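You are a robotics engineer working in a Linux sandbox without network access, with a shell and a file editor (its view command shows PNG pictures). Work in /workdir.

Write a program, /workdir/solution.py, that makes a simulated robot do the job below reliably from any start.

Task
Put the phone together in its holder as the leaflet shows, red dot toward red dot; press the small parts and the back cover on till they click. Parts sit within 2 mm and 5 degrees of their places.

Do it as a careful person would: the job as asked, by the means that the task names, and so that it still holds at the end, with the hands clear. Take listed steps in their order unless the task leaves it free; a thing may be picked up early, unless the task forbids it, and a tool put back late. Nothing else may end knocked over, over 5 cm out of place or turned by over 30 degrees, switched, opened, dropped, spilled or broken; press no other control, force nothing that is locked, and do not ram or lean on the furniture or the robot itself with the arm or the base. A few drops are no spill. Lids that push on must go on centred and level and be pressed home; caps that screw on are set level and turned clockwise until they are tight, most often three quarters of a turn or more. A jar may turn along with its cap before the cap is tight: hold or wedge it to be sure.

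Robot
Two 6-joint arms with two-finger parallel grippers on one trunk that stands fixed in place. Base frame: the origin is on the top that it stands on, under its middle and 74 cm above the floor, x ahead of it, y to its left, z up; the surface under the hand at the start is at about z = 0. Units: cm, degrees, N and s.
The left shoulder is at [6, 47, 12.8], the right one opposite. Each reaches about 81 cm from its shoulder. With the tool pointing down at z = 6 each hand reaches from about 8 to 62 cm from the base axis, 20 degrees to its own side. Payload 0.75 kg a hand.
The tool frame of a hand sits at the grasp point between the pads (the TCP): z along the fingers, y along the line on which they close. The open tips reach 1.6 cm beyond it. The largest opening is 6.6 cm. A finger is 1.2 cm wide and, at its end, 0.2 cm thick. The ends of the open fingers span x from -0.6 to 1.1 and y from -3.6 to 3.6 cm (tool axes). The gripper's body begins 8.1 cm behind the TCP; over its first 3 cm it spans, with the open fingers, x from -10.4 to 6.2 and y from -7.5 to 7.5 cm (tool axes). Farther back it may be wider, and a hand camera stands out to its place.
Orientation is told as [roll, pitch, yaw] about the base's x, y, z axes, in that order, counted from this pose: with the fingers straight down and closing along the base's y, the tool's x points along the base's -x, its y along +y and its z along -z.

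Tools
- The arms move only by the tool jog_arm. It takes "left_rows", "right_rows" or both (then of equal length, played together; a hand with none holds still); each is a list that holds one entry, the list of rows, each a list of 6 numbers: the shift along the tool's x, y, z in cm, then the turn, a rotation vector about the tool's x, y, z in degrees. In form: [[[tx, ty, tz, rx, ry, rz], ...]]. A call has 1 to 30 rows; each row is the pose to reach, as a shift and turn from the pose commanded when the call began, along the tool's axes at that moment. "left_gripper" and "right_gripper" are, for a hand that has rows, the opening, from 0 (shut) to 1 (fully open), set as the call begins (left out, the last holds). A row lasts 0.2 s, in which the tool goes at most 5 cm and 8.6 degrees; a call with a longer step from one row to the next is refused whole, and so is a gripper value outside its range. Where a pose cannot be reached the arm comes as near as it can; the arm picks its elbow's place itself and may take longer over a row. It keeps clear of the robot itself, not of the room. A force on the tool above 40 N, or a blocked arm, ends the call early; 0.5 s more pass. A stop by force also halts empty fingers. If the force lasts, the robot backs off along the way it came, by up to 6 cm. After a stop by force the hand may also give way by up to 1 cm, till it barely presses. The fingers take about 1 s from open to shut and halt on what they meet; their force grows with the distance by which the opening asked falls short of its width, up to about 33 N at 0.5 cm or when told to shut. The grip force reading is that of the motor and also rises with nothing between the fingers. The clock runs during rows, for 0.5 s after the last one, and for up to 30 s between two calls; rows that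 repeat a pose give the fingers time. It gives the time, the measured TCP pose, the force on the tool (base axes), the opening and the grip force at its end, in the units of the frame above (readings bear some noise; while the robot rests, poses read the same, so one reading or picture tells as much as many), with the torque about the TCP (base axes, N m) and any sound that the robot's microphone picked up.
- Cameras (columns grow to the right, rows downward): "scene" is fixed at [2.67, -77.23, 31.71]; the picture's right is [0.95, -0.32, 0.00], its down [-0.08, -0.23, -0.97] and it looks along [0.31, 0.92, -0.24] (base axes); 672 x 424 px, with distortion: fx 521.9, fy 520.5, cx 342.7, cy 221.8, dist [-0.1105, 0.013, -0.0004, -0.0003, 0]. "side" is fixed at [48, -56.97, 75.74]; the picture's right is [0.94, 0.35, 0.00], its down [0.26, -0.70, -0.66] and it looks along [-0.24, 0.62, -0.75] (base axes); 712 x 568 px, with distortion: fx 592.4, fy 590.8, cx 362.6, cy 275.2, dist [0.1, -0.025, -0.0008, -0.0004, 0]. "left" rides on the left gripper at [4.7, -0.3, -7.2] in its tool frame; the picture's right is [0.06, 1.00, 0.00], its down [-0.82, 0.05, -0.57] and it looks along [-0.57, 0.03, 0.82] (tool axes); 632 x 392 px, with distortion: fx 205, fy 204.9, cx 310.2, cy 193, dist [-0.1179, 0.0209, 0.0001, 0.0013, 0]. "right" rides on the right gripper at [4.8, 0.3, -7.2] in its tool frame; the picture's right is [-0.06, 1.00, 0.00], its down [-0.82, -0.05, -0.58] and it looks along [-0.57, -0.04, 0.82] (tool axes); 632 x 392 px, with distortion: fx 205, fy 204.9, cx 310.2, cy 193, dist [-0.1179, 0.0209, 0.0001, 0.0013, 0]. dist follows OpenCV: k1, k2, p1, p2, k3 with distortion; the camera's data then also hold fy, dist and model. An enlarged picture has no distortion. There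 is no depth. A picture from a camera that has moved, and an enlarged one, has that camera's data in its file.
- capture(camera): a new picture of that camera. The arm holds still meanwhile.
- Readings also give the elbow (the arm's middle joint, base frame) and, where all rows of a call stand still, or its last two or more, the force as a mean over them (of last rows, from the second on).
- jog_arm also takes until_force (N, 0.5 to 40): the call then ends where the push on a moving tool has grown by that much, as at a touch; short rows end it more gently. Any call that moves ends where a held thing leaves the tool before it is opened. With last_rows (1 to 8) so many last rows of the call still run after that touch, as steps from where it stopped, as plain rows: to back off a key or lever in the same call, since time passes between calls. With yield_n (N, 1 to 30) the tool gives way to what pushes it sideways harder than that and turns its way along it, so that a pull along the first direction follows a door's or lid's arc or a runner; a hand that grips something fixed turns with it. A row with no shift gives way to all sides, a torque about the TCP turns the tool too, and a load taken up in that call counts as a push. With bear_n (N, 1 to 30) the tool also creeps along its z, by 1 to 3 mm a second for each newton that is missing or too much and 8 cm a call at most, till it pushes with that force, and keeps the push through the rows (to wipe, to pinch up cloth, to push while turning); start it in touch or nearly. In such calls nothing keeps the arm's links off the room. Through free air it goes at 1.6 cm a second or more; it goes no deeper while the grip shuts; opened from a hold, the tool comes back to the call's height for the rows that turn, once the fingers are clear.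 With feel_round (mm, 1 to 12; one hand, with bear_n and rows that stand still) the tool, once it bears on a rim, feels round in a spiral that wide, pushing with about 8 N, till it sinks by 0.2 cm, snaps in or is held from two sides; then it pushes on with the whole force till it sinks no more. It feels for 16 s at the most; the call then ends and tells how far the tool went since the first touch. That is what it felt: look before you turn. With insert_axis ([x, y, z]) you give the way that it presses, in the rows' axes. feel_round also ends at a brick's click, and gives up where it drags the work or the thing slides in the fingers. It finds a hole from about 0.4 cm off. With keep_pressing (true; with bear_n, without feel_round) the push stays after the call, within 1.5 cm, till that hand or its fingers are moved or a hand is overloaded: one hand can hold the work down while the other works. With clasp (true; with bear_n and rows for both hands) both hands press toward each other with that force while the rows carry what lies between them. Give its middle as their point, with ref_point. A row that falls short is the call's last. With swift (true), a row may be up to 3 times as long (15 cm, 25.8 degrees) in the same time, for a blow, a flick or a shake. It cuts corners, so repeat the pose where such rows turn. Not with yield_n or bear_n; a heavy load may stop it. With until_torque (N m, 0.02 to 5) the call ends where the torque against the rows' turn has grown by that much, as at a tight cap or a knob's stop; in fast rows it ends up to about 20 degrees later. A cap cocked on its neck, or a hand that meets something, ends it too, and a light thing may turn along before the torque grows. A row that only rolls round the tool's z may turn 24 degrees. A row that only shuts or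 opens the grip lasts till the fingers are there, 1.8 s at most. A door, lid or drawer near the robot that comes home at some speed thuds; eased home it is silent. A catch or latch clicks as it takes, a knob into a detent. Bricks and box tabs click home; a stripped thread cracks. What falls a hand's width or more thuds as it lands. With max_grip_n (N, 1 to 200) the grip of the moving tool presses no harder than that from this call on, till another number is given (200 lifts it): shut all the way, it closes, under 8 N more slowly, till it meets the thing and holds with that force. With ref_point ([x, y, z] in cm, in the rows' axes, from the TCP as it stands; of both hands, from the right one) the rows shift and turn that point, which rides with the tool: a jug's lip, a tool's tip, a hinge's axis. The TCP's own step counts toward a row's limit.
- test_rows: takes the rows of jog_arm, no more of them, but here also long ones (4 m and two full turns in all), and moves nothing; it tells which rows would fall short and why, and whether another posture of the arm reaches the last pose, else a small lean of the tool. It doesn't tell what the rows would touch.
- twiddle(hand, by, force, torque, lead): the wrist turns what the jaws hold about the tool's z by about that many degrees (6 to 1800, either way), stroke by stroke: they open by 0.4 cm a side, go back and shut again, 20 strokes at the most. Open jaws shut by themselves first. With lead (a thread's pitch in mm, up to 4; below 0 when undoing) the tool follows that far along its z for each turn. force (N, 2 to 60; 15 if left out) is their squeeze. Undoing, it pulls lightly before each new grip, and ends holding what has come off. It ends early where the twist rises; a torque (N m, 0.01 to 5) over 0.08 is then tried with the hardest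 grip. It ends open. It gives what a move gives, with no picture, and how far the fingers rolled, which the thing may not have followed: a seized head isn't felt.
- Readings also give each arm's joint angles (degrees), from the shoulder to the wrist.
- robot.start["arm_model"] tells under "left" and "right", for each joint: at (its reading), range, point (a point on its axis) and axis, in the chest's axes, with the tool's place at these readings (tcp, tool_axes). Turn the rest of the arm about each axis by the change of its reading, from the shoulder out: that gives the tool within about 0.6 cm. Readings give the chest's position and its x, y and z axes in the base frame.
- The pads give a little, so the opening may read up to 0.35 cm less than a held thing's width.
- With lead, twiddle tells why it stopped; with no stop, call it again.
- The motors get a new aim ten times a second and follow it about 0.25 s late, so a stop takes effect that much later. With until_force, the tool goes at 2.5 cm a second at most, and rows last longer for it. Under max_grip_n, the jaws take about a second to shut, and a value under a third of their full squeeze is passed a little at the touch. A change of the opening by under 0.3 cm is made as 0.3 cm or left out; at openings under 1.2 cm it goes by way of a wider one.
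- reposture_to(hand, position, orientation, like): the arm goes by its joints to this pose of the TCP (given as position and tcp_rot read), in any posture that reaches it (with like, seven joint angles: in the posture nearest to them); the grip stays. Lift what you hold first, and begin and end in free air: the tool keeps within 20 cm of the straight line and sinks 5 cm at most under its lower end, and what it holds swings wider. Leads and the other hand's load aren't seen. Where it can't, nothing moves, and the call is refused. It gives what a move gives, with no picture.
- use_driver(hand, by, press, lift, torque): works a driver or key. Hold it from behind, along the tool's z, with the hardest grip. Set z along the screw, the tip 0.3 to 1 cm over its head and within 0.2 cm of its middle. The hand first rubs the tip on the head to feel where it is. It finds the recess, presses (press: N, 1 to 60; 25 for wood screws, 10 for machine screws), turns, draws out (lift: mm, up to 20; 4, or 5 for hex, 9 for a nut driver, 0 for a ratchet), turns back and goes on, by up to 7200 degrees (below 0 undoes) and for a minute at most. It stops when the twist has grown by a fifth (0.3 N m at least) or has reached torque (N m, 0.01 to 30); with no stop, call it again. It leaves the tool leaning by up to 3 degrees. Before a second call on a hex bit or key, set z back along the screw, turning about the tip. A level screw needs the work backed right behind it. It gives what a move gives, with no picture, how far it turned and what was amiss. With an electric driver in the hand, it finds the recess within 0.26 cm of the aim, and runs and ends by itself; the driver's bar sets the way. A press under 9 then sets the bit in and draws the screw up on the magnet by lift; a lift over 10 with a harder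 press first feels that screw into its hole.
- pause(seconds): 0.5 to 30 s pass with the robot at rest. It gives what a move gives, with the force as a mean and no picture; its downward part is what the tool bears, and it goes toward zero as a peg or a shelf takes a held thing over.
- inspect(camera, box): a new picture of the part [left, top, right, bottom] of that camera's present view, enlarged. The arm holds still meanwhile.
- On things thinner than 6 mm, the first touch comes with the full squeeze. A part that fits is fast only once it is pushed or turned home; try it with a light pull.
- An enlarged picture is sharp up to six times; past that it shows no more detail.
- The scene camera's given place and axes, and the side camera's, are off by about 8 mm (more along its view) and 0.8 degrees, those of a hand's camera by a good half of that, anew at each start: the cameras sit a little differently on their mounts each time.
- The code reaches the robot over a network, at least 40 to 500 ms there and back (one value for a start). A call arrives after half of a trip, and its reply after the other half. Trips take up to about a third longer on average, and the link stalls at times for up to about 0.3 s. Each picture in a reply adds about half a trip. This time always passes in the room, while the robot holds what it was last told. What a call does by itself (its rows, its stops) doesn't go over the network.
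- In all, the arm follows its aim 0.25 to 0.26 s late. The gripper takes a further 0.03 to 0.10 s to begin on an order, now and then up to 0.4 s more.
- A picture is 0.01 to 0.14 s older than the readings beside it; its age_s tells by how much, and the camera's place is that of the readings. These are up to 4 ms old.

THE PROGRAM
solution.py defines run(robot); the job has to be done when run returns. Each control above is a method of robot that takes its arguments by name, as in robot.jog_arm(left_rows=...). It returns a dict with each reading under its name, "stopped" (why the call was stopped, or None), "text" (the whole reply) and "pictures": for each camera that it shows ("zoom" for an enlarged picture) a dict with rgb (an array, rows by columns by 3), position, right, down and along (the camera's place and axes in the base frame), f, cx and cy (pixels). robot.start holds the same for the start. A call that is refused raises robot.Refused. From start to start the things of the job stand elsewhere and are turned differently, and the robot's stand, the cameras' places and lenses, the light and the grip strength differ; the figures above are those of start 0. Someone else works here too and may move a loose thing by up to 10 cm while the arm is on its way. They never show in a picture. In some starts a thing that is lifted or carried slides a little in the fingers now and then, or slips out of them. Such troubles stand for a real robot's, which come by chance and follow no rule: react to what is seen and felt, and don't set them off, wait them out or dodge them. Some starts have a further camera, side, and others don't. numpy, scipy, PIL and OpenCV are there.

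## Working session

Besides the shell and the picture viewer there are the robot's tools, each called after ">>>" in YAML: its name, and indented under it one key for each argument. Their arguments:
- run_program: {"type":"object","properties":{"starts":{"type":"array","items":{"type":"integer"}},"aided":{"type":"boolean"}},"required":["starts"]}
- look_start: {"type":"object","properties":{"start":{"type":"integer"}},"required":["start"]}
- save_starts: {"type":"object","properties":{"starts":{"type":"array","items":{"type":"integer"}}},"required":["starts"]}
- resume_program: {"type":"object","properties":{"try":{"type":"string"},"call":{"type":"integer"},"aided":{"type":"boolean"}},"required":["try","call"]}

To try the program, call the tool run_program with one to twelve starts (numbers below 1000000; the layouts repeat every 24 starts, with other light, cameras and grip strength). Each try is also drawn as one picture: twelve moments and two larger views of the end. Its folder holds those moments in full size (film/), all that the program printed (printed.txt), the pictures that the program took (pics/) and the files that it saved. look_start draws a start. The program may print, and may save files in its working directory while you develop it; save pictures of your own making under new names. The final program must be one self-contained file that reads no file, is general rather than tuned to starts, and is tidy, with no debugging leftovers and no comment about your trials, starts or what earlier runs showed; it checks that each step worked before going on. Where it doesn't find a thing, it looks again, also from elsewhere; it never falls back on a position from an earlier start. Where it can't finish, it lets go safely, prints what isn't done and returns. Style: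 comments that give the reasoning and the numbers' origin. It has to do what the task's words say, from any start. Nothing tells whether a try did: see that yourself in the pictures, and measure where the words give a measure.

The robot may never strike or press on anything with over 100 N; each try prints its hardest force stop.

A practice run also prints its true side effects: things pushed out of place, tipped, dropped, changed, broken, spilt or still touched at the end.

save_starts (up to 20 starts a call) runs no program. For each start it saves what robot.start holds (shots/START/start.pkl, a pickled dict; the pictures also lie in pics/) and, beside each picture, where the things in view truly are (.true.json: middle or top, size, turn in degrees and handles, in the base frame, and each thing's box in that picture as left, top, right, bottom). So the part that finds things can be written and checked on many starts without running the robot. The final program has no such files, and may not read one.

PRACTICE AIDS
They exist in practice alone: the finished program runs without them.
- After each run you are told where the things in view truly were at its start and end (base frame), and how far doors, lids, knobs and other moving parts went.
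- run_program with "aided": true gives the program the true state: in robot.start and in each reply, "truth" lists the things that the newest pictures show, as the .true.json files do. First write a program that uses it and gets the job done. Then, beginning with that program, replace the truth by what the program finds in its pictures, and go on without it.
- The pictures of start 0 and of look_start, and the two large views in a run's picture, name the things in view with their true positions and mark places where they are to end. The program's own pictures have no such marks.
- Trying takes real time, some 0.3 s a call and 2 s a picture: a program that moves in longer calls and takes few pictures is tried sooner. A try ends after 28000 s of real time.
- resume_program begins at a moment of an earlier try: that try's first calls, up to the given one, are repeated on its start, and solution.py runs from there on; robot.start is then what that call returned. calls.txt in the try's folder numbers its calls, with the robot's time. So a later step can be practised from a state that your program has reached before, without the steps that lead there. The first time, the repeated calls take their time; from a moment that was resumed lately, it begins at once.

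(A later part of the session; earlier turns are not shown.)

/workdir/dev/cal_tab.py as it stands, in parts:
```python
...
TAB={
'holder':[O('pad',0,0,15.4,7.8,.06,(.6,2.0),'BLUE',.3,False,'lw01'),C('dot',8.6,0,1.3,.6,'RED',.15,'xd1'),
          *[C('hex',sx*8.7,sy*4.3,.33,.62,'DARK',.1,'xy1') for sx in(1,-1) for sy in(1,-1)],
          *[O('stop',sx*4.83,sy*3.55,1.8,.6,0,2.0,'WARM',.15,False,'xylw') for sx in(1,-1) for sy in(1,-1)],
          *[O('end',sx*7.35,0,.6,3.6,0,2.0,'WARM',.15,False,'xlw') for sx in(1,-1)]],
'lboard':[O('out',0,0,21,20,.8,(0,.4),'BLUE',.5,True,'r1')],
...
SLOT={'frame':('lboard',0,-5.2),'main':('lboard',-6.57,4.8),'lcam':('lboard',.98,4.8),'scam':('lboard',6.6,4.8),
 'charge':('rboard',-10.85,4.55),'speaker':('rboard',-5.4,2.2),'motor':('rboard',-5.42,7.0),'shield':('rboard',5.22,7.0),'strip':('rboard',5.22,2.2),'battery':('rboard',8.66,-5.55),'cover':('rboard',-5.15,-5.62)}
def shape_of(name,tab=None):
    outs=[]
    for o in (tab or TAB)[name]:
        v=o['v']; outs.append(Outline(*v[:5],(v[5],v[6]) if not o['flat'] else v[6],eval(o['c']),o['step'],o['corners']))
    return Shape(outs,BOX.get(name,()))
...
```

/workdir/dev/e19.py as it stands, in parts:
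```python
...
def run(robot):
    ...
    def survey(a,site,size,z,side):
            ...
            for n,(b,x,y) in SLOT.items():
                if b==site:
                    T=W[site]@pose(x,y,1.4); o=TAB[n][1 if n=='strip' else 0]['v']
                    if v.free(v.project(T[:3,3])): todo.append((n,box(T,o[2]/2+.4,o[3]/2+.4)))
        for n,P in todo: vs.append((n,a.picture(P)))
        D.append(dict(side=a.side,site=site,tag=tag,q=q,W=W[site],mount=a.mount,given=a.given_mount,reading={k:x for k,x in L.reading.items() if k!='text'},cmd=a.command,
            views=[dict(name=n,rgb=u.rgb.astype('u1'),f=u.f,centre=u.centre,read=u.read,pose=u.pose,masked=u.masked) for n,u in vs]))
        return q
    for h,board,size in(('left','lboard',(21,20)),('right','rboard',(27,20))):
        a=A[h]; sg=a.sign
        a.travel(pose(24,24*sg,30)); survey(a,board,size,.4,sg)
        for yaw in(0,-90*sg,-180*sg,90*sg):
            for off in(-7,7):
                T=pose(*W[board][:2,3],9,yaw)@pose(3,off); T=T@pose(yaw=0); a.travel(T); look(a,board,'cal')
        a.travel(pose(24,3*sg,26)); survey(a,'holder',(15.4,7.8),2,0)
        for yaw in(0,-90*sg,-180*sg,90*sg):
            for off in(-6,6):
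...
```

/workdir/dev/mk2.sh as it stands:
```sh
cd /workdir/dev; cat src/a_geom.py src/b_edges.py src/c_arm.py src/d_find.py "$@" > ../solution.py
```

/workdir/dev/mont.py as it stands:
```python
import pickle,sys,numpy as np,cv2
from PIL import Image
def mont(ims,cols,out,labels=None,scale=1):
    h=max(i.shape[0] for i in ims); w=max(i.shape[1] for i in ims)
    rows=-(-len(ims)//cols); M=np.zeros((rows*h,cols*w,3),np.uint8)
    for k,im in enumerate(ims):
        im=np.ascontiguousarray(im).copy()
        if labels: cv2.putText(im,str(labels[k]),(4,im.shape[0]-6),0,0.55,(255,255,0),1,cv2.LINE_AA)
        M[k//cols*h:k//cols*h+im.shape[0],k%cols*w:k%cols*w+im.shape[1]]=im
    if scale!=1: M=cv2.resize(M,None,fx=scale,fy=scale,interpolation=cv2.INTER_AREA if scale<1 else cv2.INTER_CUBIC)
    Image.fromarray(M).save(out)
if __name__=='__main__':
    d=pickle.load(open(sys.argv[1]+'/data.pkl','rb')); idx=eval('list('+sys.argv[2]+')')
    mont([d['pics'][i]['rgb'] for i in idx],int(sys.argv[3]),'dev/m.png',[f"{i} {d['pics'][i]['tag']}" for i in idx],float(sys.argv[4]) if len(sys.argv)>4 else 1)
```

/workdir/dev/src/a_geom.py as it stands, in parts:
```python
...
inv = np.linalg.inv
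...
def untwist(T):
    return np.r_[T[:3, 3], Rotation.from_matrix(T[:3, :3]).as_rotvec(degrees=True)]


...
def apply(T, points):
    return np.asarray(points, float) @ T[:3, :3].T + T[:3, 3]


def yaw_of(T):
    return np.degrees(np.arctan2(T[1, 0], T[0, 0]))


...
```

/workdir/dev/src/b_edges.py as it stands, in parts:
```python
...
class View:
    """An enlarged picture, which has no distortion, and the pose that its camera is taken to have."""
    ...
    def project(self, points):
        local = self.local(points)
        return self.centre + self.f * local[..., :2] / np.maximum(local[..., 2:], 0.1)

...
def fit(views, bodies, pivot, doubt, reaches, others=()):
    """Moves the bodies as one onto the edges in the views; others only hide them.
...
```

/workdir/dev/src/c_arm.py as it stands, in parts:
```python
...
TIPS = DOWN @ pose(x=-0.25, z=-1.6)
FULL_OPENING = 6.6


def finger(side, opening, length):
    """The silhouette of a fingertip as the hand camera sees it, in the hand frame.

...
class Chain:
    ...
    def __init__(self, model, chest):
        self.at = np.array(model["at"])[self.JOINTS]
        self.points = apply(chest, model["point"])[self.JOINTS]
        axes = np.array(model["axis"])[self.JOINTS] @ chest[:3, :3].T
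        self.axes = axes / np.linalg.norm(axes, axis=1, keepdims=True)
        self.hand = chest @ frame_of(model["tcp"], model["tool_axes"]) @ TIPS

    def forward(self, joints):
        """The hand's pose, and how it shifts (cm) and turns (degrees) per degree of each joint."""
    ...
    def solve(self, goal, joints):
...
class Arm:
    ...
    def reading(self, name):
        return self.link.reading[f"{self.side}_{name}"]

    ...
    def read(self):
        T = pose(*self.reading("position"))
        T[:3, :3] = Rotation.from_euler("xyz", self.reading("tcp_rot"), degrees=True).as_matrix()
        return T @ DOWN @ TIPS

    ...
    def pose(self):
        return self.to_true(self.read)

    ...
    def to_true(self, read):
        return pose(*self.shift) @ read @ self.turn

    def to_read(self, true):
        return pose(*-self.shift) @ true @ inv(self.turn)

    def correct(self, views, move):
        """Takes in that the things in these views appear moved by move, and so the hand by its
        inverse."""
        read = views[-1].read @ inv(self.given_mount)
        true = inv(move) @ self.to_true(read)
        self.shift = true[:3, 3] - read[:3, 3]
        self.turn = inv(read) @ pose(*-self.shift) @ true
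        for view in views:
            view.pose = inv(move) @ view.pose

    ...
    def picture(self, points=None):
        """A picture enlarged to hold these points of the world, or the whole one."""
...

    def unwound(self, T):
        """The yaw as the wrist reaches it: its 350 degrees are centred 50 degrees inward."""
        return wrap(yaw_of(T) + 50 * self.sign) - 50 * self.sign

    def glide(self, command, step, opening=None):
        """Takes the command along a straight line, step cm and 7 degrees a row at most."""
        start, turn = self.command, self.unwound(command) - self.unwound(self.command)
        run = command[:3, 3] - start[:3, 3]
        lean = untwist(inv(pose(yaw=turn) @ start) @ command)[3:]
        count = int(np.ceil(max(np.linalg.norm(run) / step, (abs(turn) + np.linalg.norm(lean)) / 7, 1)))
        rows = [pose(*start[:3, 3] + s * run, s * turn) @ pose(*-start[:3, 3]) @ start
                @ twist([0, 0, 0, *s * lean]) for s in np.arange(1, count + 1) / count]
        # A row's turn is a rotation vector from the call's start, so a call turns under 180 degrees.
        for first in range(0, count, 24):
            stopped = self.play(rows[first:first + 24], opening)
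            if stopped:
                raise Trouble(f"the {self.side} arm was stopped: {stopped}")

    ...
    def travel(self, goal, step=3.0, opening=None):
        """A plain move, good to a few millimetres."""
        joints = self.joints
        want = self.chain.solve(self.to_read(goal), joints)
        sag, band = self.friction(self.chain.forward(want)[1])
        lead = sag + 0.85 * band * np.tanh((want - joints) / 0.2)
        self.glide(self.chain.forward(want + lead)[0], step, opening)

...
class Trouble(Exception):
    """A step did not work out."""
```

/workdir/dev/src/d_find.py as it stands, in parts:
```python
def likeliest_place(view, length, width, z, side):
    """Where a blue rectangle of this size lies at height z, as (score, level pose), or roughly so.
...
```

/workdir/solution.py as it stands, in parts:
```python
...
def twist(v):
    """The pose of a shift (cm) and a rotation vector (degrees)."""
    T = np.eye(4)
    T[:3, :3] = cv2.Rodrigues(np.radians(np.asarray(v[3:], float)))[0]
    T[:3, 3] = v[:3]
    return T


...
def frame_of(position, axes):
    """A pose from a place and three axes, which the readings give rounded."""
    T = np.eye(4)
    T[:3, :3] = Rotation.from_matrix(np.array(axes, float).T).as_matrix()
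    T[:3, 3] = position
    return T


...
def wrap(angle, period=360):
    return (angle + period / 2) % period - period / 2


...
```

```bash
cd /workdir/dev; cat > t4.py <<'E'
import pickle,time,json,sys
for f in('src/a_geom.py','src/b_edges.py','src/c_arm.py','src/d_find.py','cal_tab.py'): exec(open(f).read())
from mont import mont
np.set_printoptions(precision=2,suppress=True,linewidth=200)
D=pickle.load(open('../runs/025_start0/data.pkl','rb'))
for i,d in enumerate(D):
    v=d['views'][0]; read=v['read']@inv(d['given']); true=v['pose']@inv(d['mount'])
    print(i,d['side'][0],d['site'][:3],d['tag'],round(d['q'],2),read[:3,3].round(1),round(yaw_of(read)),'d',true[:3,3]-read[:3,3],'tool',untwist(inv(read)@true)[3:].round(1),'base',untwist(true@inv(read))[3:].round(1))
E
python3 t4.py
```

```text
0 l lbo cal 0.9 [35.1 23.8  8.8] 0 d [-0.29  0.7  -0.23] tool [ 3.2 -2.5 -2.5] base [ 3.  -2.6 -2.5]
1 l lbo cal 0.86 [35.8 37.1  9.6] 3 d [-0.91  1.   -0.08] tool [ 3.8 -0.9 -2.6] base [ 3.8 -0.9 -2.7]
2 l lbo cal 0.9 [26.3 27.1  9.1] -87 d [-0.31  0.38 -0.14] tool [ 2.6  3.1 -2.4] base [ 3.1 -2.4 -2.6]
3 l lbo cal 0.84 [40.1 27.7  9.1] -88 d [-0.57  1.07 -0.18] tool [ 1.9  3.4 -2.3] base [ 3.4 -1.8 -2.3]
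4 l lbo cal 0.84 [30.4 36.7  9. ] -178 d [-0.81  0.86  0.05] tool [-4.   2.2 -2.6] base [ 4.  -1.9 -2.9]
5 l lbo cal 0.86 [30.5 22.6  8.8] -178 d [-0.35  0.54 -0.19] tool [-3.2  3.4 -2.9] base [ 3.3 -3.5 -2.8]
6 l lbo cal 0.37 [39.9 33.2  9. ] 92 d [-0.36 -0.26 -0.06] tool [-1.9 -4.3 -2.3] base [ 4.2 -1.6 -2.7]
7 l lbo cal 0.92 [26.  33.9  9.1] 92 d [-0.72  0.76 -0.13] tool [-2.3 -3.1 -2.7] base [ 3.1 -2.4 -2.6]
8 l hol cal 0.64 [32.5  2.2  9.9] 3 d [-0.19  0.34 -0.52] tool [ 2.2 -3.  -4.7] base [ 2.1 -2.9 -4.8]
9 l hol cal 0.59 [31.9 14.8  9.3] 5 d [-0.32  0.5  -0.19] tool [ 3.  -6.2 -5.8] base [ 3.2 -6.1 -5.7]
10 l hol cal 0.84 [23.   5.7  8.9] -84 d [-0.35  0.32 -0.49] tool [ 5.2  2.9 -4.5] base [ 3.2 -4.4 -5.2]
11 l hol cal 0.82 [35.5  5.8  9.3] -85 d [-0.29 -0.25 -0.2 ] tool [ 4.3  6.4 -6. ] base [ 6.1 -4.1 -6.3]
12 l hol cal 0.23 [26.1 15.3  8.9] -174 d [ 0.13 -1.63 -0.14] tool [-2.5  3.9 -5.6] base [ 2.2 -3.2 -6.1]
13 l hol cal 0.61 [25.6  4.5  9.1] -175 d [-0.16  0.46 -0.51] tool [-2.9  3.2 -5.5] base [ 2.8 -3.1 -5.5]
14 l hol cal 0.78 [35.  11.2  9.3] 95 d [ 0.12  0.99 -0.12] tool [-3.8  0.6 -3.9] base [-0.5 -3.7 -4.1]
15 l hol cal 0.92 [22.5 10.8  9.1] 94 d [-0.05  0.96 -0.31] tool [-4.2  0.2 -6.2] base [-0.4 -4.1 -6.2]
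16 l hol near 0.75 [29.   6.7  7.6] -84 d [-0.37  0.22 -0.23] tool [ 5.3  2.7 -6.1] base [ 3.7 -5.  -5.8]
17 l hol near 0.64 [29.3  7.6  4.6] -84 d [-0.45  0.57 -0.41] tool [ 7.   2.8 -5.7] base [ 3.1 -6.9 -5.7]
18 l hol step [0, 0, 0] True 17 0.62 [29.3  7.1  4.9] -84 d [-0.48  0.59 -0.45] tool [ 6.9  3.1 -5.6] base [ 3.2 -6.9 -5.7]
19 l hol step [0.2, 0, 0] True 45 0.66 [29.3  6.9  4.9] -84 d [-0.5   0.58 -0.45] tool [ 6.9  3.1 -5.6] base [ 3.2 -6.8 -5.7]
20 l hol step [0, 0, 0] True 22 0.63 [29.3  7.1  4.9] -84 d [-0.49  0.61 -0.44] tool [ 6.9  3.1 -5.6] base [ 3.1 -6.9 -5.7]
21 l hol step [-0.2, 0, 0] True 30 0.66 [29.3  7.3  4.8] -84 d [-0.49  0.6  -0.43] tool [ 7.   3.2 -5.6] base [ 3.2 -7.  -5.6]
22 l hol step [0, 0, 0] False 66 0.69 [29.3  7.1  4.9] -84 d [-0.48  0.6  -0.44] tool [ 6.8  3.2 -5.6] base [ 3.2 -6.8 -5.6]
23 l hol step [0, 0.2, 0] True 13 0.67 [29.5  7.1  4.9] -84 d [-0.49  0.61 -0.41] tool [ 7.   3.2 -5.5] base [ 3.2 -7.  -5.6]
24 l hol step [0, 0, 0] True 35 0.63 [29.3  7.1  4.9] -84 d [-0.5   0.61 -0.45] tool [ 6.9  3.1 -5.6] base [ 3.1 -6.8 -5.7]
25 l hol step [0, -0.2, 0] False 78 0.62 [29.   7.2  4.9] -84 d [-0.48  0.59 -0.48] tool [ 6.9  3.1 -5.7] base [ 3.1 -6.8 -5.7]
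26 l hol step [0, 0, 0] False 34 0.65 [29.3  7.1  4.9] -84 d [-0.49  0.61 -0.43] tool [ 7.   3.1 -5.5] base [ 3.1 -6.9 -5.6]
27 l hol step [0, 0, 0.2] True 28 0.62 [29.2  7.1  5.1] -84 d [-0.49  0.6  -0.44] tool [ 6.9  3.1 -5.6] base [ 3.1 -6.9 -5.7]
28 l hol step [0, 0, 0] True 36 0.62 [29.3  7.1  4.9] -84 d [-0.5   0.61 -0.45] tool [ 6.9  3.1 -5.7] base [ 3.1 -6.9 -5.7]
29 l hol step [0, 0, -0.2] True 16 0.64 [29.3  7.2  4.6] -84 d [-0.47  0.6  -0.44] tool [ 6.9  3.2 -5.6] base [ 3.2 -6.8 -5.7]
30 l hol step [0, 0, 0] True 63 0.63 [29.3  7.1  4.9] -84 d [-0.48  0.6  -0.45] tool [ 6.9  3.2 -5.6] base [ 3.2 -6.8 -5.7]
31 l hol step [1, 0, 0] True 32 0.68 [29.2  6.1  4.9] -84 d [-0.53  0.73 -0.42] tool [ 6.8  2.5 -5.8] base [ 2.4 -6.8 -5.8]
32 l hol step [0, 0, 0] True 35 0.63 [29.2  7.1  4.9] -84 d [-0.49  0.6  -0.45] tool [ 6.9  3.1 -5.7] base [ 3.1 -6.8 -5.7]
33 l hol step [0, 1, 0] False 35 0.54 [30.2  7.1  4.9] -84 d [-0.33  0.59 -0.38] tool [ 4.2  2.7 -5.7] base [ 2.4 -4.3 -5.8]
34 l hol step [0, 0, 0] False 48 0.62 [29.2  7.1  4.9] -84 d [-0.5   0.6  -0.46] tool [ 6.8  3.1 -5.7] base [ 3.1 -6.8 -5.7]
35 l hol step [0, 0, 1] True 36 0.65 [29.3  7.2  5.9] -84 d [-0.55  0.61 -0.45] tool [ 7.3  2.9 -5.5] base [ 2.9 -7.2 -5.5]
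36 l hol step [0, 0, 0] True 58 0.64 [29.3  7.1  4.9] -84 d [-0.5   0.6  -0.45] tool [ 6.9  3.1 -5.7] base [ 3.2 -6.9 -5.7]
37 r rbo cal 0.96 [ 32.9 -27.9   8.6] 0 d [-0.11  0.02 -0.1 ] tool [-0.5 -0.8  0.9] base [-0.5 -0.8  0.9]
38 r rbo cal 0.96 [ 33.4 -14.3   8.8] -1 d [ 0.08  0.18 -0.02] tool [-0.5 -0.6  0.7] base [-0.5 -0.6  0.7]
39 r rbo cal 0.93 [ 36.8 -18.5   9. ] 89 d [ 0.21 -0.03  0.01] tool [-1.2  0.7  0.6] base [-0.8 -1.2  0.7]
40 r rbo cal 0.97 [ 22.7 -18.4   8.9] 90 d [0.35 0.14 0.05] tool [-0.7  0.6  0.9] base [-0.6 -0.7  0.9]
41 r rbo cal 0.92 [ 26.7 -14.5   8.8] 179 d [0.47 0.42 0.02] tool [0.5 1.1 0.7] base [-0.5 -1.   0.7]
42 r rbo cal 0.94 [ 26.5 -28.7   8.9] 179 d [ 0.3   0.27 -0.09] tool [0.7 1.1 0.9] base [-0.7 -1.1  0.9]
43 r rbo cal 0.98 [ 23.  -24.7   9.1] -90 d [ 0.17  0.48 -0.02] tool [ 0.8 -0.3  0.9] base [-0.3 -0.8  0.9]
44 r rbo cal 0.95 [ 37.2 -24.8   8.8] -91 d [-0.03  0.36 -0.07] tool [ 1.1 -1.1  0.8] base [-1.1 -1.1  0.8]
45 r hol cal 0.68 [32.1  1.5  8. ] 1 d [-0.48  0.68 -0.01] tool [-0.3 -1.1 -0.3] base [-0.3 -1.1 -0.3]
46 r hol cal 0.84 [28.7  6.7  6.5] 1 d [-0.55  0.73 -0.15] tool [ 0.1 -2.3 -0.6] base [ 0.1 -2.3 -0.6]
47 r hol cal 0.74 [29.1  6.   6.6] 27 d [-0.5   0.54 -0.07] tool [ 0.1 -2.5 -0.6] base [ 1.2 -2.2 -0.6]
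48 r hol cal 0.77 [29.2  6.   6.6] 27 d [-0.62  0.67 -0.15] tool [-1.9 -2.9 -0.8] base [-0.4 -3.5 -0.7]
49 r hol cal 0.76 [30.3  3.8  3.8] 114 d [ 0.02  0.67 -0.22] tool [ 1.4 -0.2 -0. ] base [-0.4  1.4 -0.1]
50 r hol cal 0.7 [26.4  0.   6.9] 117 d [-0.16  0.76 -0.  ] tool [-0.9  1.3  0.2] base [-0.8 -1.4  0.2]
51 r hol cal 0.72 [27.6  2.9  6.9] -109 d [-0.19  0.97 -0.08] tool [ 0.5  1.7 -0.2] base [ 1.4 -1.  -0.2]
52 r hol cal 0.63 [37.8 -3.1  5.9] -109 d [-0.33  0.66 -0.03] tool [ 1.7  2.5 -0.1] base [ 1.8 -2.5 -0.2]
53 r hol near 0.65 [33.6  3.7  4.2] 70 d [-0.14  0.54 -0.24] tool [ 0.3  1.5 -0.1] base [-1.3  0.8 -0.1]
54 r hol near 0.61 [33.4  4.1  2.3] 71 d [-0.18  0.55 -0.32] tool [ 0.9  1.4 -0.1] base [-1.   1.3 -0.1]
55 r hol step [0, 0, 0] False 16 0.63 [33.4  4.1  2.1] 71 d [-0.19  0.54 -0.28] tool [ 0.8  1.4 -0.1] base [-1.   1.2 -0.1]
56 r hol step [0.2, 0, 0] False 16 0.62 [33.4  4.1  2.1] 71 d [-0.2   0.53 -0.26] tool [ 0.7  1.4 -0.1] base [-1.1  1.1 -0.1]
57 r hol step [0, 0, 0] False 16 0.61 [33.4  4.1  2.1] 71 d [-0.2   0.54 -0.29] tool [ 0.9  1.4 -0.1] base [-1.   1.3 -0. ]
58 r hol step [-0.2, 0, 0] False 16 0.61 [33.4  4.   2.1] 71 d [-0.19  0.53 -0.29] tool [ 1.   1.3 -0.1] base [-1.   1.3 -0.1]
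59 r hol step [0, 0, 0] False 16 0.6 [33.4  4.1  2.1] 71 d [-0.19  0.53 -0.29] tool [ 1.   1.4 -0.1] base [-1.   1.3 -0. ]
60 r hol step [0, 0.2, 0] False 16 0.6 [33.3  4.1  2.1] 71 d [-0.16  0.56 -0.3 ] tool [ 1.   1.4 -0.1] base [-1.   1.4 -0.1]
61 r hol step [0, 0, 0] False 16 0.59 [33.3  4.1  2.1] 71 d [-0.16  0.57 -0.3 ] tool [ 1.1  1.3 -0.1] base [-0.9  1.5 -0. ]
62 r hol step [0, -0.2, 0] False 16 0.59 [33.3  4.1  2.1] 71 d [-0.16  0.56 -0.3 ] tool [ 1.   1.3 -0.1] base [-1.   1.4 -0.1]
63 r hol step [0, 0, 0] False 16 0.62 [33.3  4.1  2.1] 71 d [-0.16  0.56 -0.27] tool [ 0.8  1.4 -0.1] base [-1.   1.2 -0.1]
64 r hol step [0, 0, 0.2] False 16 0.61 [33.3  4.1  2.1] 71 d [-0.16  0.56 -0.28] tool [ 0.9  1.4 -0.1] base [-1.   1.3 -0.1]
65 r hol step [0, 0, 0] False 16 0.62 [33.3  4.1  2.1] 71 d [-0.17  0.56 -0.28] tool [ 0.8  1.4 -0.1] base [-1.   1.2 -0.1]
66 r hol step [0, 0, -0.2] False 16 0.59 [33.3  4.1  2.1] 71 d [-0.16  0.57 -0.31] tool [ 1.1  1.3 -0.1] base [-0.9  1.5 -0. ]
67 r hol step [0, 0, 0] False 16 0.61 [33.3  4.1  2.1] 71 d [-0.16  0.57 -0.29] tool [ 0.9  1.4 -0.1] base [-1.   1.3 -0. ]
68 r hol step [1, 0, 0] False 16 0.6 [33.3  4.1  2.1] 71 d [-0.16  0.56 -0.3 ] tool [ 1.   1.3 -0.1] base [-0.9  1.4 -0. ]
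69 r hol step [0, 0, 0] False 16 0.59 [33.3  4.1  2.1] 71 d [-0.15  0.57 -0.3 ] tool [ 1.1  1.3 -0.1] base [-0.9  1.4 -0. ]
70 r hol step [0, 1, 0] False 16 0.62 [32.8  4.5  2.1] 71 d [-0.17  0.56 -0.35] tool [ 1.9  1.3 -0.1] base [-0.6  2.2  0. ]
71 r hol step [0, 0, 0] False 16 0.59 [32.8  4.3  2.1] 72 d [-0.16  0.57 -0.33] tool [ 1.7  1.3 -0.1] base [-0.7  2.1 -0. ]
72 r hol step [0, 0, 1] False 16 0.59 [32.9  4.   2.3] 71 d [-0.17  0.56 -0.35] tool [ 1.6  1.4 -0.1] base [-0.8  2.  -0. ]
73 r hol step [0, 0, 0] False 16 0.58 [33.1  4.2  2.1] 71 d [-0.18  0.56 -0.33] tool [ 1.5  1.3 -0.1] base [-0.8  1.8 -0. ]
```

```bash
cd /workdir/dev; cat > t5.py <<'E'
import pickle,time,json,sys,glob
for f in('src/a_geom.py','src/b_edges.py','src/c_arm.py','src/d_find.py','cal_tab.py'): exec(open(f).read())
from mont import mont
np.set_printoptions(precision=1,suppress=True,linewidth=200)
S={n:shape_of(n) for n in TAB}; out={}; ims=[]
def group(site,U): return [(S[site],U)]+[(S[n],U@pose(x,y,1.4)) for n,(b,x,y) in SLOT.items() if b==site]
for s in range(24):
    st=pickle.load(open(f'../shots/{s}/start.pkl','rb')); p=dict(st['pictures']['side'])
    K=np.array([[p['f'],0,p['cx']],[0,p['fy'],p['cy']],[0,0,1]]); K2=K.copy(); K2[1,1]=p['f']
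    p['rgb']=cv2.undistort(p['rgb'],K,p['dist'],None,K2); v=View(p)
    th={}
    for f in glob.glob(f'../shots/{s}/pics/*.true.json'):
        for t in json.load(open(f))['things']:
            n=t['name'] if 'parts board' not in t['name'] else 'lboard' if t['centre'][1]>0 else 'rboard'
            th[n]=t
    W={n:pose(*th[n]['centre'][:2],0,th[n]['yaw']) for n in('lboard','rboard')}
    m,q=fit([v],group('lboard',W['lboard'])+group('rboard',W['rboard']),v.pose,[1,1,1,1,1,1],[15,10,6,4,2]); v.pose=inv(m)@v.pose
    v.masked=cv2.dilate((v.rgb.max(2)<60).astype('u1'),np.ones((3,3)))
    for n,h in(('lboard',(10.8,10.3)),('rboard',(13.8,10.3))):
        cv2.fillPoly(v.masked,[v.project(apply(W[n],[[h[0],h[1],.4],[-h[0],h[1],.4],[-h[0],-h[1],.4],[h[0],-h[1],.4]])).astype('i4')],1)
    sc,T=likeliest_place(v,15.4,7.8,2,0); m,q2=fit([v],[(S['holder'],T)],T,[1,1,.01,.01,.01,4],[8,5,3,2]); W['holder']=m@T
    W['leaflet']=pose(*th['leaflet']['centre'],th['leaflet']['yaw']); out[s]=W
    H=W['holder']; d=lambda T,x,y,sg:np.hypot(*(apply(T,[x,y,0])[:2]-[6,47*sg]))
    print(s,'holder',H[:2,3],round(yaw_of(H)),round(sc,2),round(q2,2),'| R->chargeplace %.0f motor %.0f spk %.0f batt %.0f'%(d(H,-5.72,0,-1),d(H,-5.67,1.65,-1),d(H,-5.7,-1.43,-1),d(H,-1.07,0,-1)),
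      '| L->frame %.0f main %.0f scam %.0f'%(d(H,0,0,1),d(H,4.63,0,1),d(H,5.5,1.9,1)),'| L pick charge %.0f motor %.0f spk %.0f'%tuple(d(W['rboard'],*SLOT[n][1:],1) for n in('charge','motor','speaker')),
      '| own',*[round(f([d(W[b],x,y,1 if b=='lboard' else -1) for b,x,y in SLOT.values()])) for f in(min,max)],'leaf',W['leaflet'][:2,3])
pickle.dump(out,open('layouts.pkl','wb'))
E
python3 t5.py
```

```text
0 holder [28.7  8.6] -90 0.31 0.92 | R->chargeplace 65 motor 66 spk 65 batt 61 | L->frame 45 main 49 scam 50 | L pick charge 63 motor 69 spk 68 | own 26 46 leaf [62.  4.]
1 holder [29.1 -1.4] -90 0.43 0.39 | R->chargeplace 56 motor 57 spk 56 batt 52 | L->frame 54 main 58 scam 59 | L pick charge 74 motor 80 spk 77 | own 22 45 leaf [61.9 -7. ]
2 holder [28.9  3.5] -90 0.81 0.66 | R->chargeplace 61 motor 61 spk 60 batt 56 | L->frame 49 main 53 scam 55 | L pick charge 69 motor 74 spk 71 | own 20 41 leaf [58.3 12.4]
3 holder [28.8 -1.4] -90 0.72 0.74 | R->chargeplace 56 motor 57 spk 56 batt 52 | L->frame 54 main 58 scam 59 | L pick charge 77 motor 83 spk 80 | own 24 44 leaf [59.8 -0.5]
4 holder [29.5 -1.5] -90 0.46 0.5 | R->chargeplace 56 motor 57 spk 56 batt 52 | L->frame 54 main 58 scam 60 | L pick charge 72 motor 77 spk 75 | own 19 40 leaf [ 57.8 -11.7]
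5 holder [23.9  3.4] -90 0.74 0.64 | R->chargeplace 59 motor 59 spk 58 batt 54 | L->frame 47 main 51 scam 53 | L pick charge 63 motor 69 spk 67 | own 18 39 leaf [52.9 -9.7]
6 holder [28.9  3.5] -89 0.51 0.62 | R->chargeplace 61 motor 61 spk 60 batt 56 | L->frame 49 main 53 scam 55 | L pick charge 67 motor 72 spk 72 | own 24 39 leaf [55.7  4.7]
7 holder [28.9 -1.7] -90 0.78 0.82 | R->chargeplace 56 motor 57 spk 55 batt 52 | L->frame 54 main 58 scam 60 | L pick charge 70 motor 75 spk 74 | own 24 45 leaf [ 56.5 -11.6]
8 holder [23.9 -1.5] -90 0.76 0.69 | R->chargeplace 54 motor 55 spk 54 batt 50 | L->frame 52 main 56 scam 58 | L pick charge 67 motor 73 spk 72 | own 23 42 leaf [55.5  7.1]
9 holder [24.   3.6] -90 0.74 0.92 | R->chargeplace 59 motor 60 spk 59 batt 55 | L->frame 47 main 51 scam 53 | L pick charge 65 motor 71 spk 70 | own 23 43 leaf [54.5 -2.1]
10 holder [24.   3.5] -90 0.75 0.76 | R->chargeplace 59 motor 60 spk 59 batt 55 | L->frame 47 main 51 scam 53 | L pick charge 60 motor 66 spk 65 | own 17 39 leaf [44.4 -5.1]
11 holder [29.  -1.5] -90 0.77 0.82 | R->chargeplace 56 motor 57 spk 56 batt 52 | L->frame 54 main 58 scam 59 | L pick charge 71 motor 77 spk 76 | own 24 42 leaf [58.2  0.8]
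12 holder [29.   8.4] -90 0.82 0.69 | R->chargeplace 65 motor 66 spk 65 batt 61 | L->frame 45 main 49 scam 51 | L pick charge 60 motor 66 spk 65 | own 24 49 leaf [60.5 17.1]
13 holder [24.  -1.4] -90 0.73 0.75 | R->chargeplace 54 motor 55 spk 54 batt 50 | L->frame 52 main 56 scam 57 | L pick charge 70 motor 76 spk 75 | own 20 40 leaf [56.2  9.7]
14 holder [29.  -1.4] -90 0.76 0.91 | R->chargeplace 56 motor 57 spk 56 batt 52 | L->frame 54 main 58 scam 59 | L pick charge 72 motor 77 spk 76 | own 25 42 leaf [59.3 -2.2]
15 holder [29.4 -1.5] -90 0.52 0.41 | R->chargeplace 56 motor 57 spk 56 batt 52 | L->frame 54 main 58 scam 60 | L pick charge 69 motor 75 spk 74 | own 24 46 leaf [60.9  5.2]
16 holder [24.   8.4] -90 0.79 0.74 | R->chargeplace 64 motor 64 spk 63 batt 59 | L->frame 43 main 47 scam 48 | L pick charge 62 motor 68 spk 65 | own 20 45 leaf [54.3 15.3]
17 holder [29.  -1.6] -90 0.77 0.93 | R->chargeplace 56 motor 57 spk 55 batt 52 | L->frame 54 main 58 scam 60 | L pick charge 66 motor 72 spk 70 | own 18 40 leaf [51.4 -0.7]
18 holder [28.9  8.4] -90 0.75 0.6 | R->chargeplace 65 motor 66 spk 65 batt 61 | L->frame 45 main 49 scam 51 | L pick charge 61 motor 66 spk 63 | own 20 46 leaf [56.1  9.9]
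19 holder [29.  -1.7] -90 0.77 0.94 | R->chargeplace 56 motor 57 spk 55 batt 52 | L->frame 54 main 58 scam 60 | L pick charge 70 motor 76 spk 76 | own 22 37 leaf [58.  -6.9]
20 holder [28.9 -1.5] -90 0.73 0.55 | R->chargeplace 56 motor 57 spk 55 batt 52 | L->frame 54 main 58 scam 59 | L pick charge 71 motor 77 spk 74 | own 23 45 leaf [59.  -3.3]
21 holder [28.9 -1.4] -89 0.41 0.72 | R->chargeplace 56 motor 57 spk 56 batt 52 | L->frame 54 main 58 scam 59 | L pick charge 73 motor 79 spk 76 | own 18 42 leaf [60.9 -9.6]
22 holder [29.   8.5] -90 0.81 0.75 | R->chargeplace 65 motor 66 spk 65 batt 61 | L->frame 45 main 49 scam 51 | L pick charge 58 motor 64 spk 64 | own 23 44 leaf [60.2 -4.1]
23 holder [29.  -1.4] -90 0.73 0.82 | R->chargeplace 56 motor 57 spk 56 batt 52 | L->frame 54 main 58 scam 59 | L pick charge 68 motor 74 spk 73 | own 27 46 leaf [60.1 -2.6]
```

```bash
cd /workdir/dev; cat > v1.py <<'E'
import pickle,sys
from mont import mont
D=pickle.load(open('../runs/025_start0/data.pkl','rb'))
ims=[];lab=[]
for a in sys.argv[1:]:
    n,idx=a.split(':')
    for i in eval('['+idx+']'):
        for v in [v for v in D[i]['views'] if v['name']==n][:1]: ims.append(v['rgb']);lab.append(f"{i} {n} f{v['f']:.0f}")
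mont(ims,2,'m.png',lab)
E
python3 v1.py main:0,3,5,7 lcam:0,4 scam:1,7
```

```text
(no output)
```

View /workdir/dev/m.png

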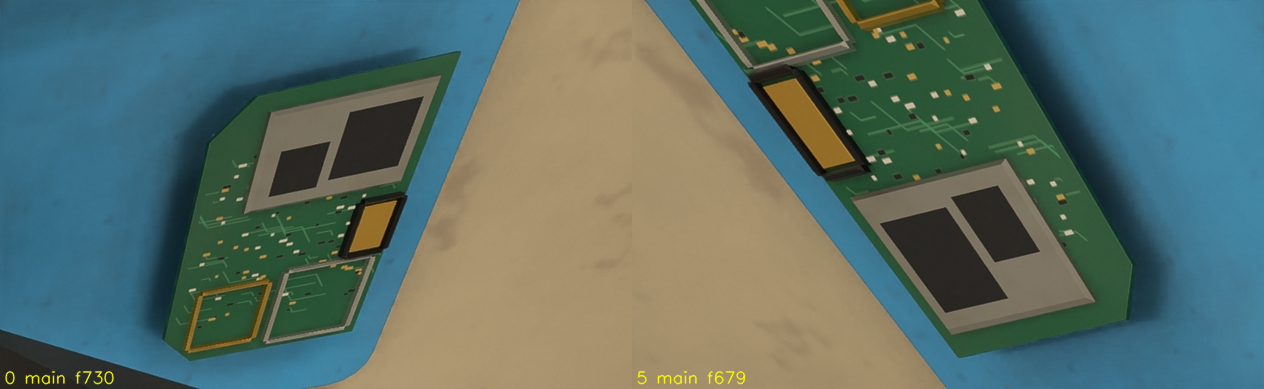

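```bash
cd /workdir/dev; python3 - <<'E'
s=open('src/c_arm.py').read()
s=s.replace('''        return pose(*self.shift) @ read @ self.turn
''','''        return pose(*read[:3, 3] + self.shift) @ self.turn @ pose(*-read[:3, 3]) @ read
''').replace('''        return pose(*-self.shift) @ true @ inv(self.turn)
''','''        return pose(*true[:3, 3] - self.shift) @ inv(self.turn) @ pose(*-true[:3, 3]) @ true
''').replace('''        self.turn = inv(read) @ pose(*-self.shift) @ true
''','''        self.turn[:3, :3] = true[:3, :3] @ read[:3, :3].T
''')
s=s.replace('''        self.hand = chest @ frame_of(model["tcp"], model["tool_axes"]) @ TIPS
''','''        self.hand = chest @ frame_of(model["tcp"], model["tool_axes"]) @ TIPS
        self.shoulder, self.wrist = self.points[1], apply(inv(self.hand), self.points[4])
''')
a=s.index('    def unwound'); b=s.index('    def glide')
s=s[:a]+'''    def wound(self, T):
        """The wrist's turn for a pose: its yaw, counted from the direction of the arm."""
        outward = T[:2, 3] - self.chain.shoulder[:2]
        return wrap(yaw_of(T) - np.degrees(np.arctan2(outward[1], outward[0])))

    def stretch(self, goal):
        return np.linalg.norm(apply(self.to_read(goal), self.chain.wrist) - self.chain.shoulder)

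    def lean_for(self, goal, axis, stretch):
        """The least turn about an axis of the hand frame that brings goal within reach."""
        for angle in np.arange(0, 45, 0.5):
            for lean in (twist([0, 0, 0, *np.multiply(axis, sign * angle)]) for sign in (1, -1)):
                if self.stretch(goal @ lean) < stretch:
                    return lean
        raise Trouble(f"the {self.side} arm cannot reach {goal[:3, 3].round()}")

'''+s[b:]
s=s.replace('''        start, turn = self.command, self.unwound(command) - self.unwound(self.command)
''','''        start = self.command
        # The wrist cannot turn through 180 degrees, so the hand takes the way that avoids it.
        winding = self.wound(command) - self.wound(start)
        turn = winding + wrap(yaw_of(command) - yaw_of(start) - winding)
''')
s=s.replace('''        """A plain move, good to a few millimetres."""
        joints = self.joints
        want = self.chain.solve(self.to_read(goal), joints)
''','''        """A plain move, good to a few millimetres; the hand leans where it must to get there."""
        sideways = np.cross([0, 0, 1], goal[:3, 3] - self.chain.shoulder) @ goal[:3, :3]
        goal = goal @ self.lean_for(goal, sideways / np.linalg.norm(sideways), FULL_STRETCH)
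        joints = guess = self.joints
        guess = guess + np.eye(6)[5] * (self.wound(self.to_read(goal)) - self.wound(self.read))
        want = self.chain.solve(self.to_read(goal), guess)
''')
s=s.replace('''FULL_OPENING = 6.6
''','''FULL_OPENING = 6.6
# From shoulder to wrist the straight arm measures 60.6 cm. Fine work keeps the elbow bent by 35
# degrees, plain moves by 25.
EASY_STRETCH, FULL_STRETCH = 57.8, 59.2
''')
open('src/c_arm.py','w').write(s)
s=open('e19.py').read()
a=s.index("    for h,board,size in(('left'")
s=s[:a]+'''    def close(a,site,n,T,half):
        v=a.picture(); m,q=fit([v],group(site,W[site]),a.pose,[1,1,1,1.5,1.5,1.5],(14,10,7,5,3,2)); a.correct([v],m)
        box=lambda T,x,y:apply(T,[[sx*x,sy*y,0] for sx in(1,-1) for sy in(1,-1)])
        vs=[('wide',v),('mid',a.picture(box(T,7.5,7.5)))]+[(n,a.picture(box(T,*half)))]*(half is not None)
        D.append(dict(side=a.side,site=site,tag=n,q=q,W=W[site],mount=a.mount,given=a.given_mount,reading={k:x for k,x in L.reading.items() if k!='text'},cmd=a.command,
            views=[dict(name=n,rgb=u.rgb.astype('u1'),f=u.f,centre=u.centre,read=u.read,pose=u.pose,masked=u.masked) for n,u in vs]))
    for h,board,size in(('left','lboard',(21,20)),('right','rboard',(27,20))):
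        a=A[h]; sg=a.sign
        a.travel(pose(24,24*sg,30)); survey(a,board,size,.4,sg)
        for k,yaw in enumerate((0,-90*sg,-180*sg,90*sg)):
            for n,(b,x,y) in SLOT.items():
                if b!=board: continue
                T=W[board]@pose(x,y,1.4); o=TAB[n][1 if n=='strip' else 0]['v']; big=o[2]>5
                G=pose(*T[:2,3],8 if big else 5,yaw)@pose(3.5 if big else 2,(-1)**k*(4 if k<2 else 6)*(1 if k<3 else -1))
                if abs(a.wound(G))>168: continue
                a.travel(G); close(a,board,n,T,(o[2]/2+.4,o[3]/2+.4))
        a.travel(pose(24,3*sg,26)); survey(a,'holder',(15.4,7.8),2,0)
        if h=='left':
          for k,yaw in enumerate((0,-90*sg,-180*sg,90*sg)):
            for s in(1,-1):
                T=W['holder']@pose(5.5*s,0,1.5); G=pose(*T[:2,3],7,yaw)@pose(3.5,4*s*(-1)**k)
                if abs(a.wound(G))>168: continue
                a.travel(G); close(a,'holder','end',T,(4,4.8))
        a.travel(pose(*a.pose[:2,3],20)); a.travel(pose(28,42*sg,25))
    pickle.dump(D,open('data.pkl','wb')); print(np.array([d['q'] for d in D]).round(2))
'''
open('e20.py','w').write(s)
E
sh mk2.sh cal_tab.py e20.py; python3 -c "import ast;ast.parse(open('../solution.py').read())"
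```

```text
(no output)
```

>>> run_program:
  starts: [0]

```text
start 0: the program ran to its end; ended at 198 s after 233 calls; force stops 0; side effects: none; picture: runs/026_start0/film.png
truly, at the start (base frame, cm): phone frame middle [28.1, 29.3, 1.8], turned -79.0 degrees; main board middle [36.6, 37.7, 1.5], turned -79.0 degrees; charging board middle [33.8, -10.2, 1.6], turned -84.0 degrees; phone battery middle [25.6, -30.5, 1.6], turned -84.0 degrees; large camera middle [38.1, 30.3, 1.6], turned -79.0 degrees; small camera middle [39.1, 24.8, 1.6], turned -79.0 degrees; loudspeaker middle [32.0, -15.8, 1.6], turned -84.0 degrees; vibration motor middle [36.8, -15.3, 1.6], turned -84.0 degrees; board shield middle [37.8, -25.9, 1.4], turned -84.0 degrees; connector strip middle [33.0, -26.3, 1.3], turned -84.0 degrees; back cover middle [24.2, -16.8, 1.5], turned -84.0 degrees; blue parts board middle [30.3, -21.4, 0.7], turned -84.0 degrees; blue parts board middle [33.2, 30.4, 0.7], turned -79.0 degrees; leaflet middle [62.0, 4.0, 13.3], turned -87.0 degrees
truly, at the end (base frame, cm): phone frame middle [28.1, 29.3, 1.8], turned -79.0 degrees; main board middle [36.6, 37.7, 1.5], turned -79.0 degrees; charging board middle [33.8, -10.2, 1.6], turned -84.0 degrees; phone battery middle [25.6, -30.5, 1.6], turned -84.0 degrees; large camera middle [38.1, 30.3, 1.6], turned -79.0 degrees; small camera middle [39.1, 24.8, 1.6], turned -79.0 degrees; loudspeaker middle [32.0, -15.8, 1.6], turned -84.0 degrees; vibration motor middle [36.8, -15.3, 1.6], turned -84.0 degrees; board shield middle [37.8, -25.9, 1.4], turned -84.0 degrees; connector strip middle [33.0, -26.3, 1.3], turned -84.0 degrees; back cover middle [24.2, -16.8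, 1.5], turned -84.0 degrees; blue parts board middle [33.2, 30.4, 0.7], turned -79.0 degrees; blue parts board middle [30.3, -21.4, 0.7], turned -84.0 degrees
left True [-0.35  0.    0.58 -0.6   0.1  -0.2 ]
right True [ 0.33  0.28 -0.48 -0.03 -0.29  0.42]
lboard [32.4 30.8] -76.7 0.94 [-0.   -0.    0.12] [ 2.3 -3.   0. ]
holder [28.5  9. ] -91.1 104.67 [-0.51  0.72 -0.04] [-0.2 -3.3 -3.1]
rboard [ 30.2 -21.2] -85.1 0.88 [-0.    0.    0.01] [-0.1 -1.  -0. ]
holder [28.5  9. ] -91.1 102.15 [-0.74  1.43  0.69] [-2.  -0.9 -1. ]
[0.92 0.78 0.91 0.89 0.95 0.86 0.79 0.9  0.92 0.31 0.8  0.95 0.9  0.73
 0.88 0.9  0.7  0.69 0.76 0.64 0.81 0.64 0.71 0.64 0.95 0.92 0.94 0.96
 0.97 0.94 0.93 0.83 0.87 0.86 0.92 0.93 0.95 0.93 0.91 0.94 0.9  0.99
 0.94 0.96 0.91 0.89 0.9  0.89 0.93 0.94 1.   0.97]
```

```bash
cd /workdir/dev; cat > v1.py <<'E'
import pickle,sys
from mont import mont
D=pickle.load(open('../runs/026_start0/data.pkl','rb'))
ims=[];lab=[]
for a in sys.argv[1:]:
    n,idx=a.split(':'); R=[d for d in D if d['tag']==n]
    for i in eval('['+idx+']'):
        v=R[i]['views'][-1]; ims.append(v['rgb']);lab.append(f"{i} {n} f{v['f']:.0f}")
mont(ims,2,'m.png',lab)
E
python3 v1.py main:1,2 lcam:0,3 scam:1,2 frame:0,1; cp m.png m1.png; python3 v1.py charge:0,1 motor:0,3 speaker:1,2 shield:0,3
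```

```text
(no output)
```

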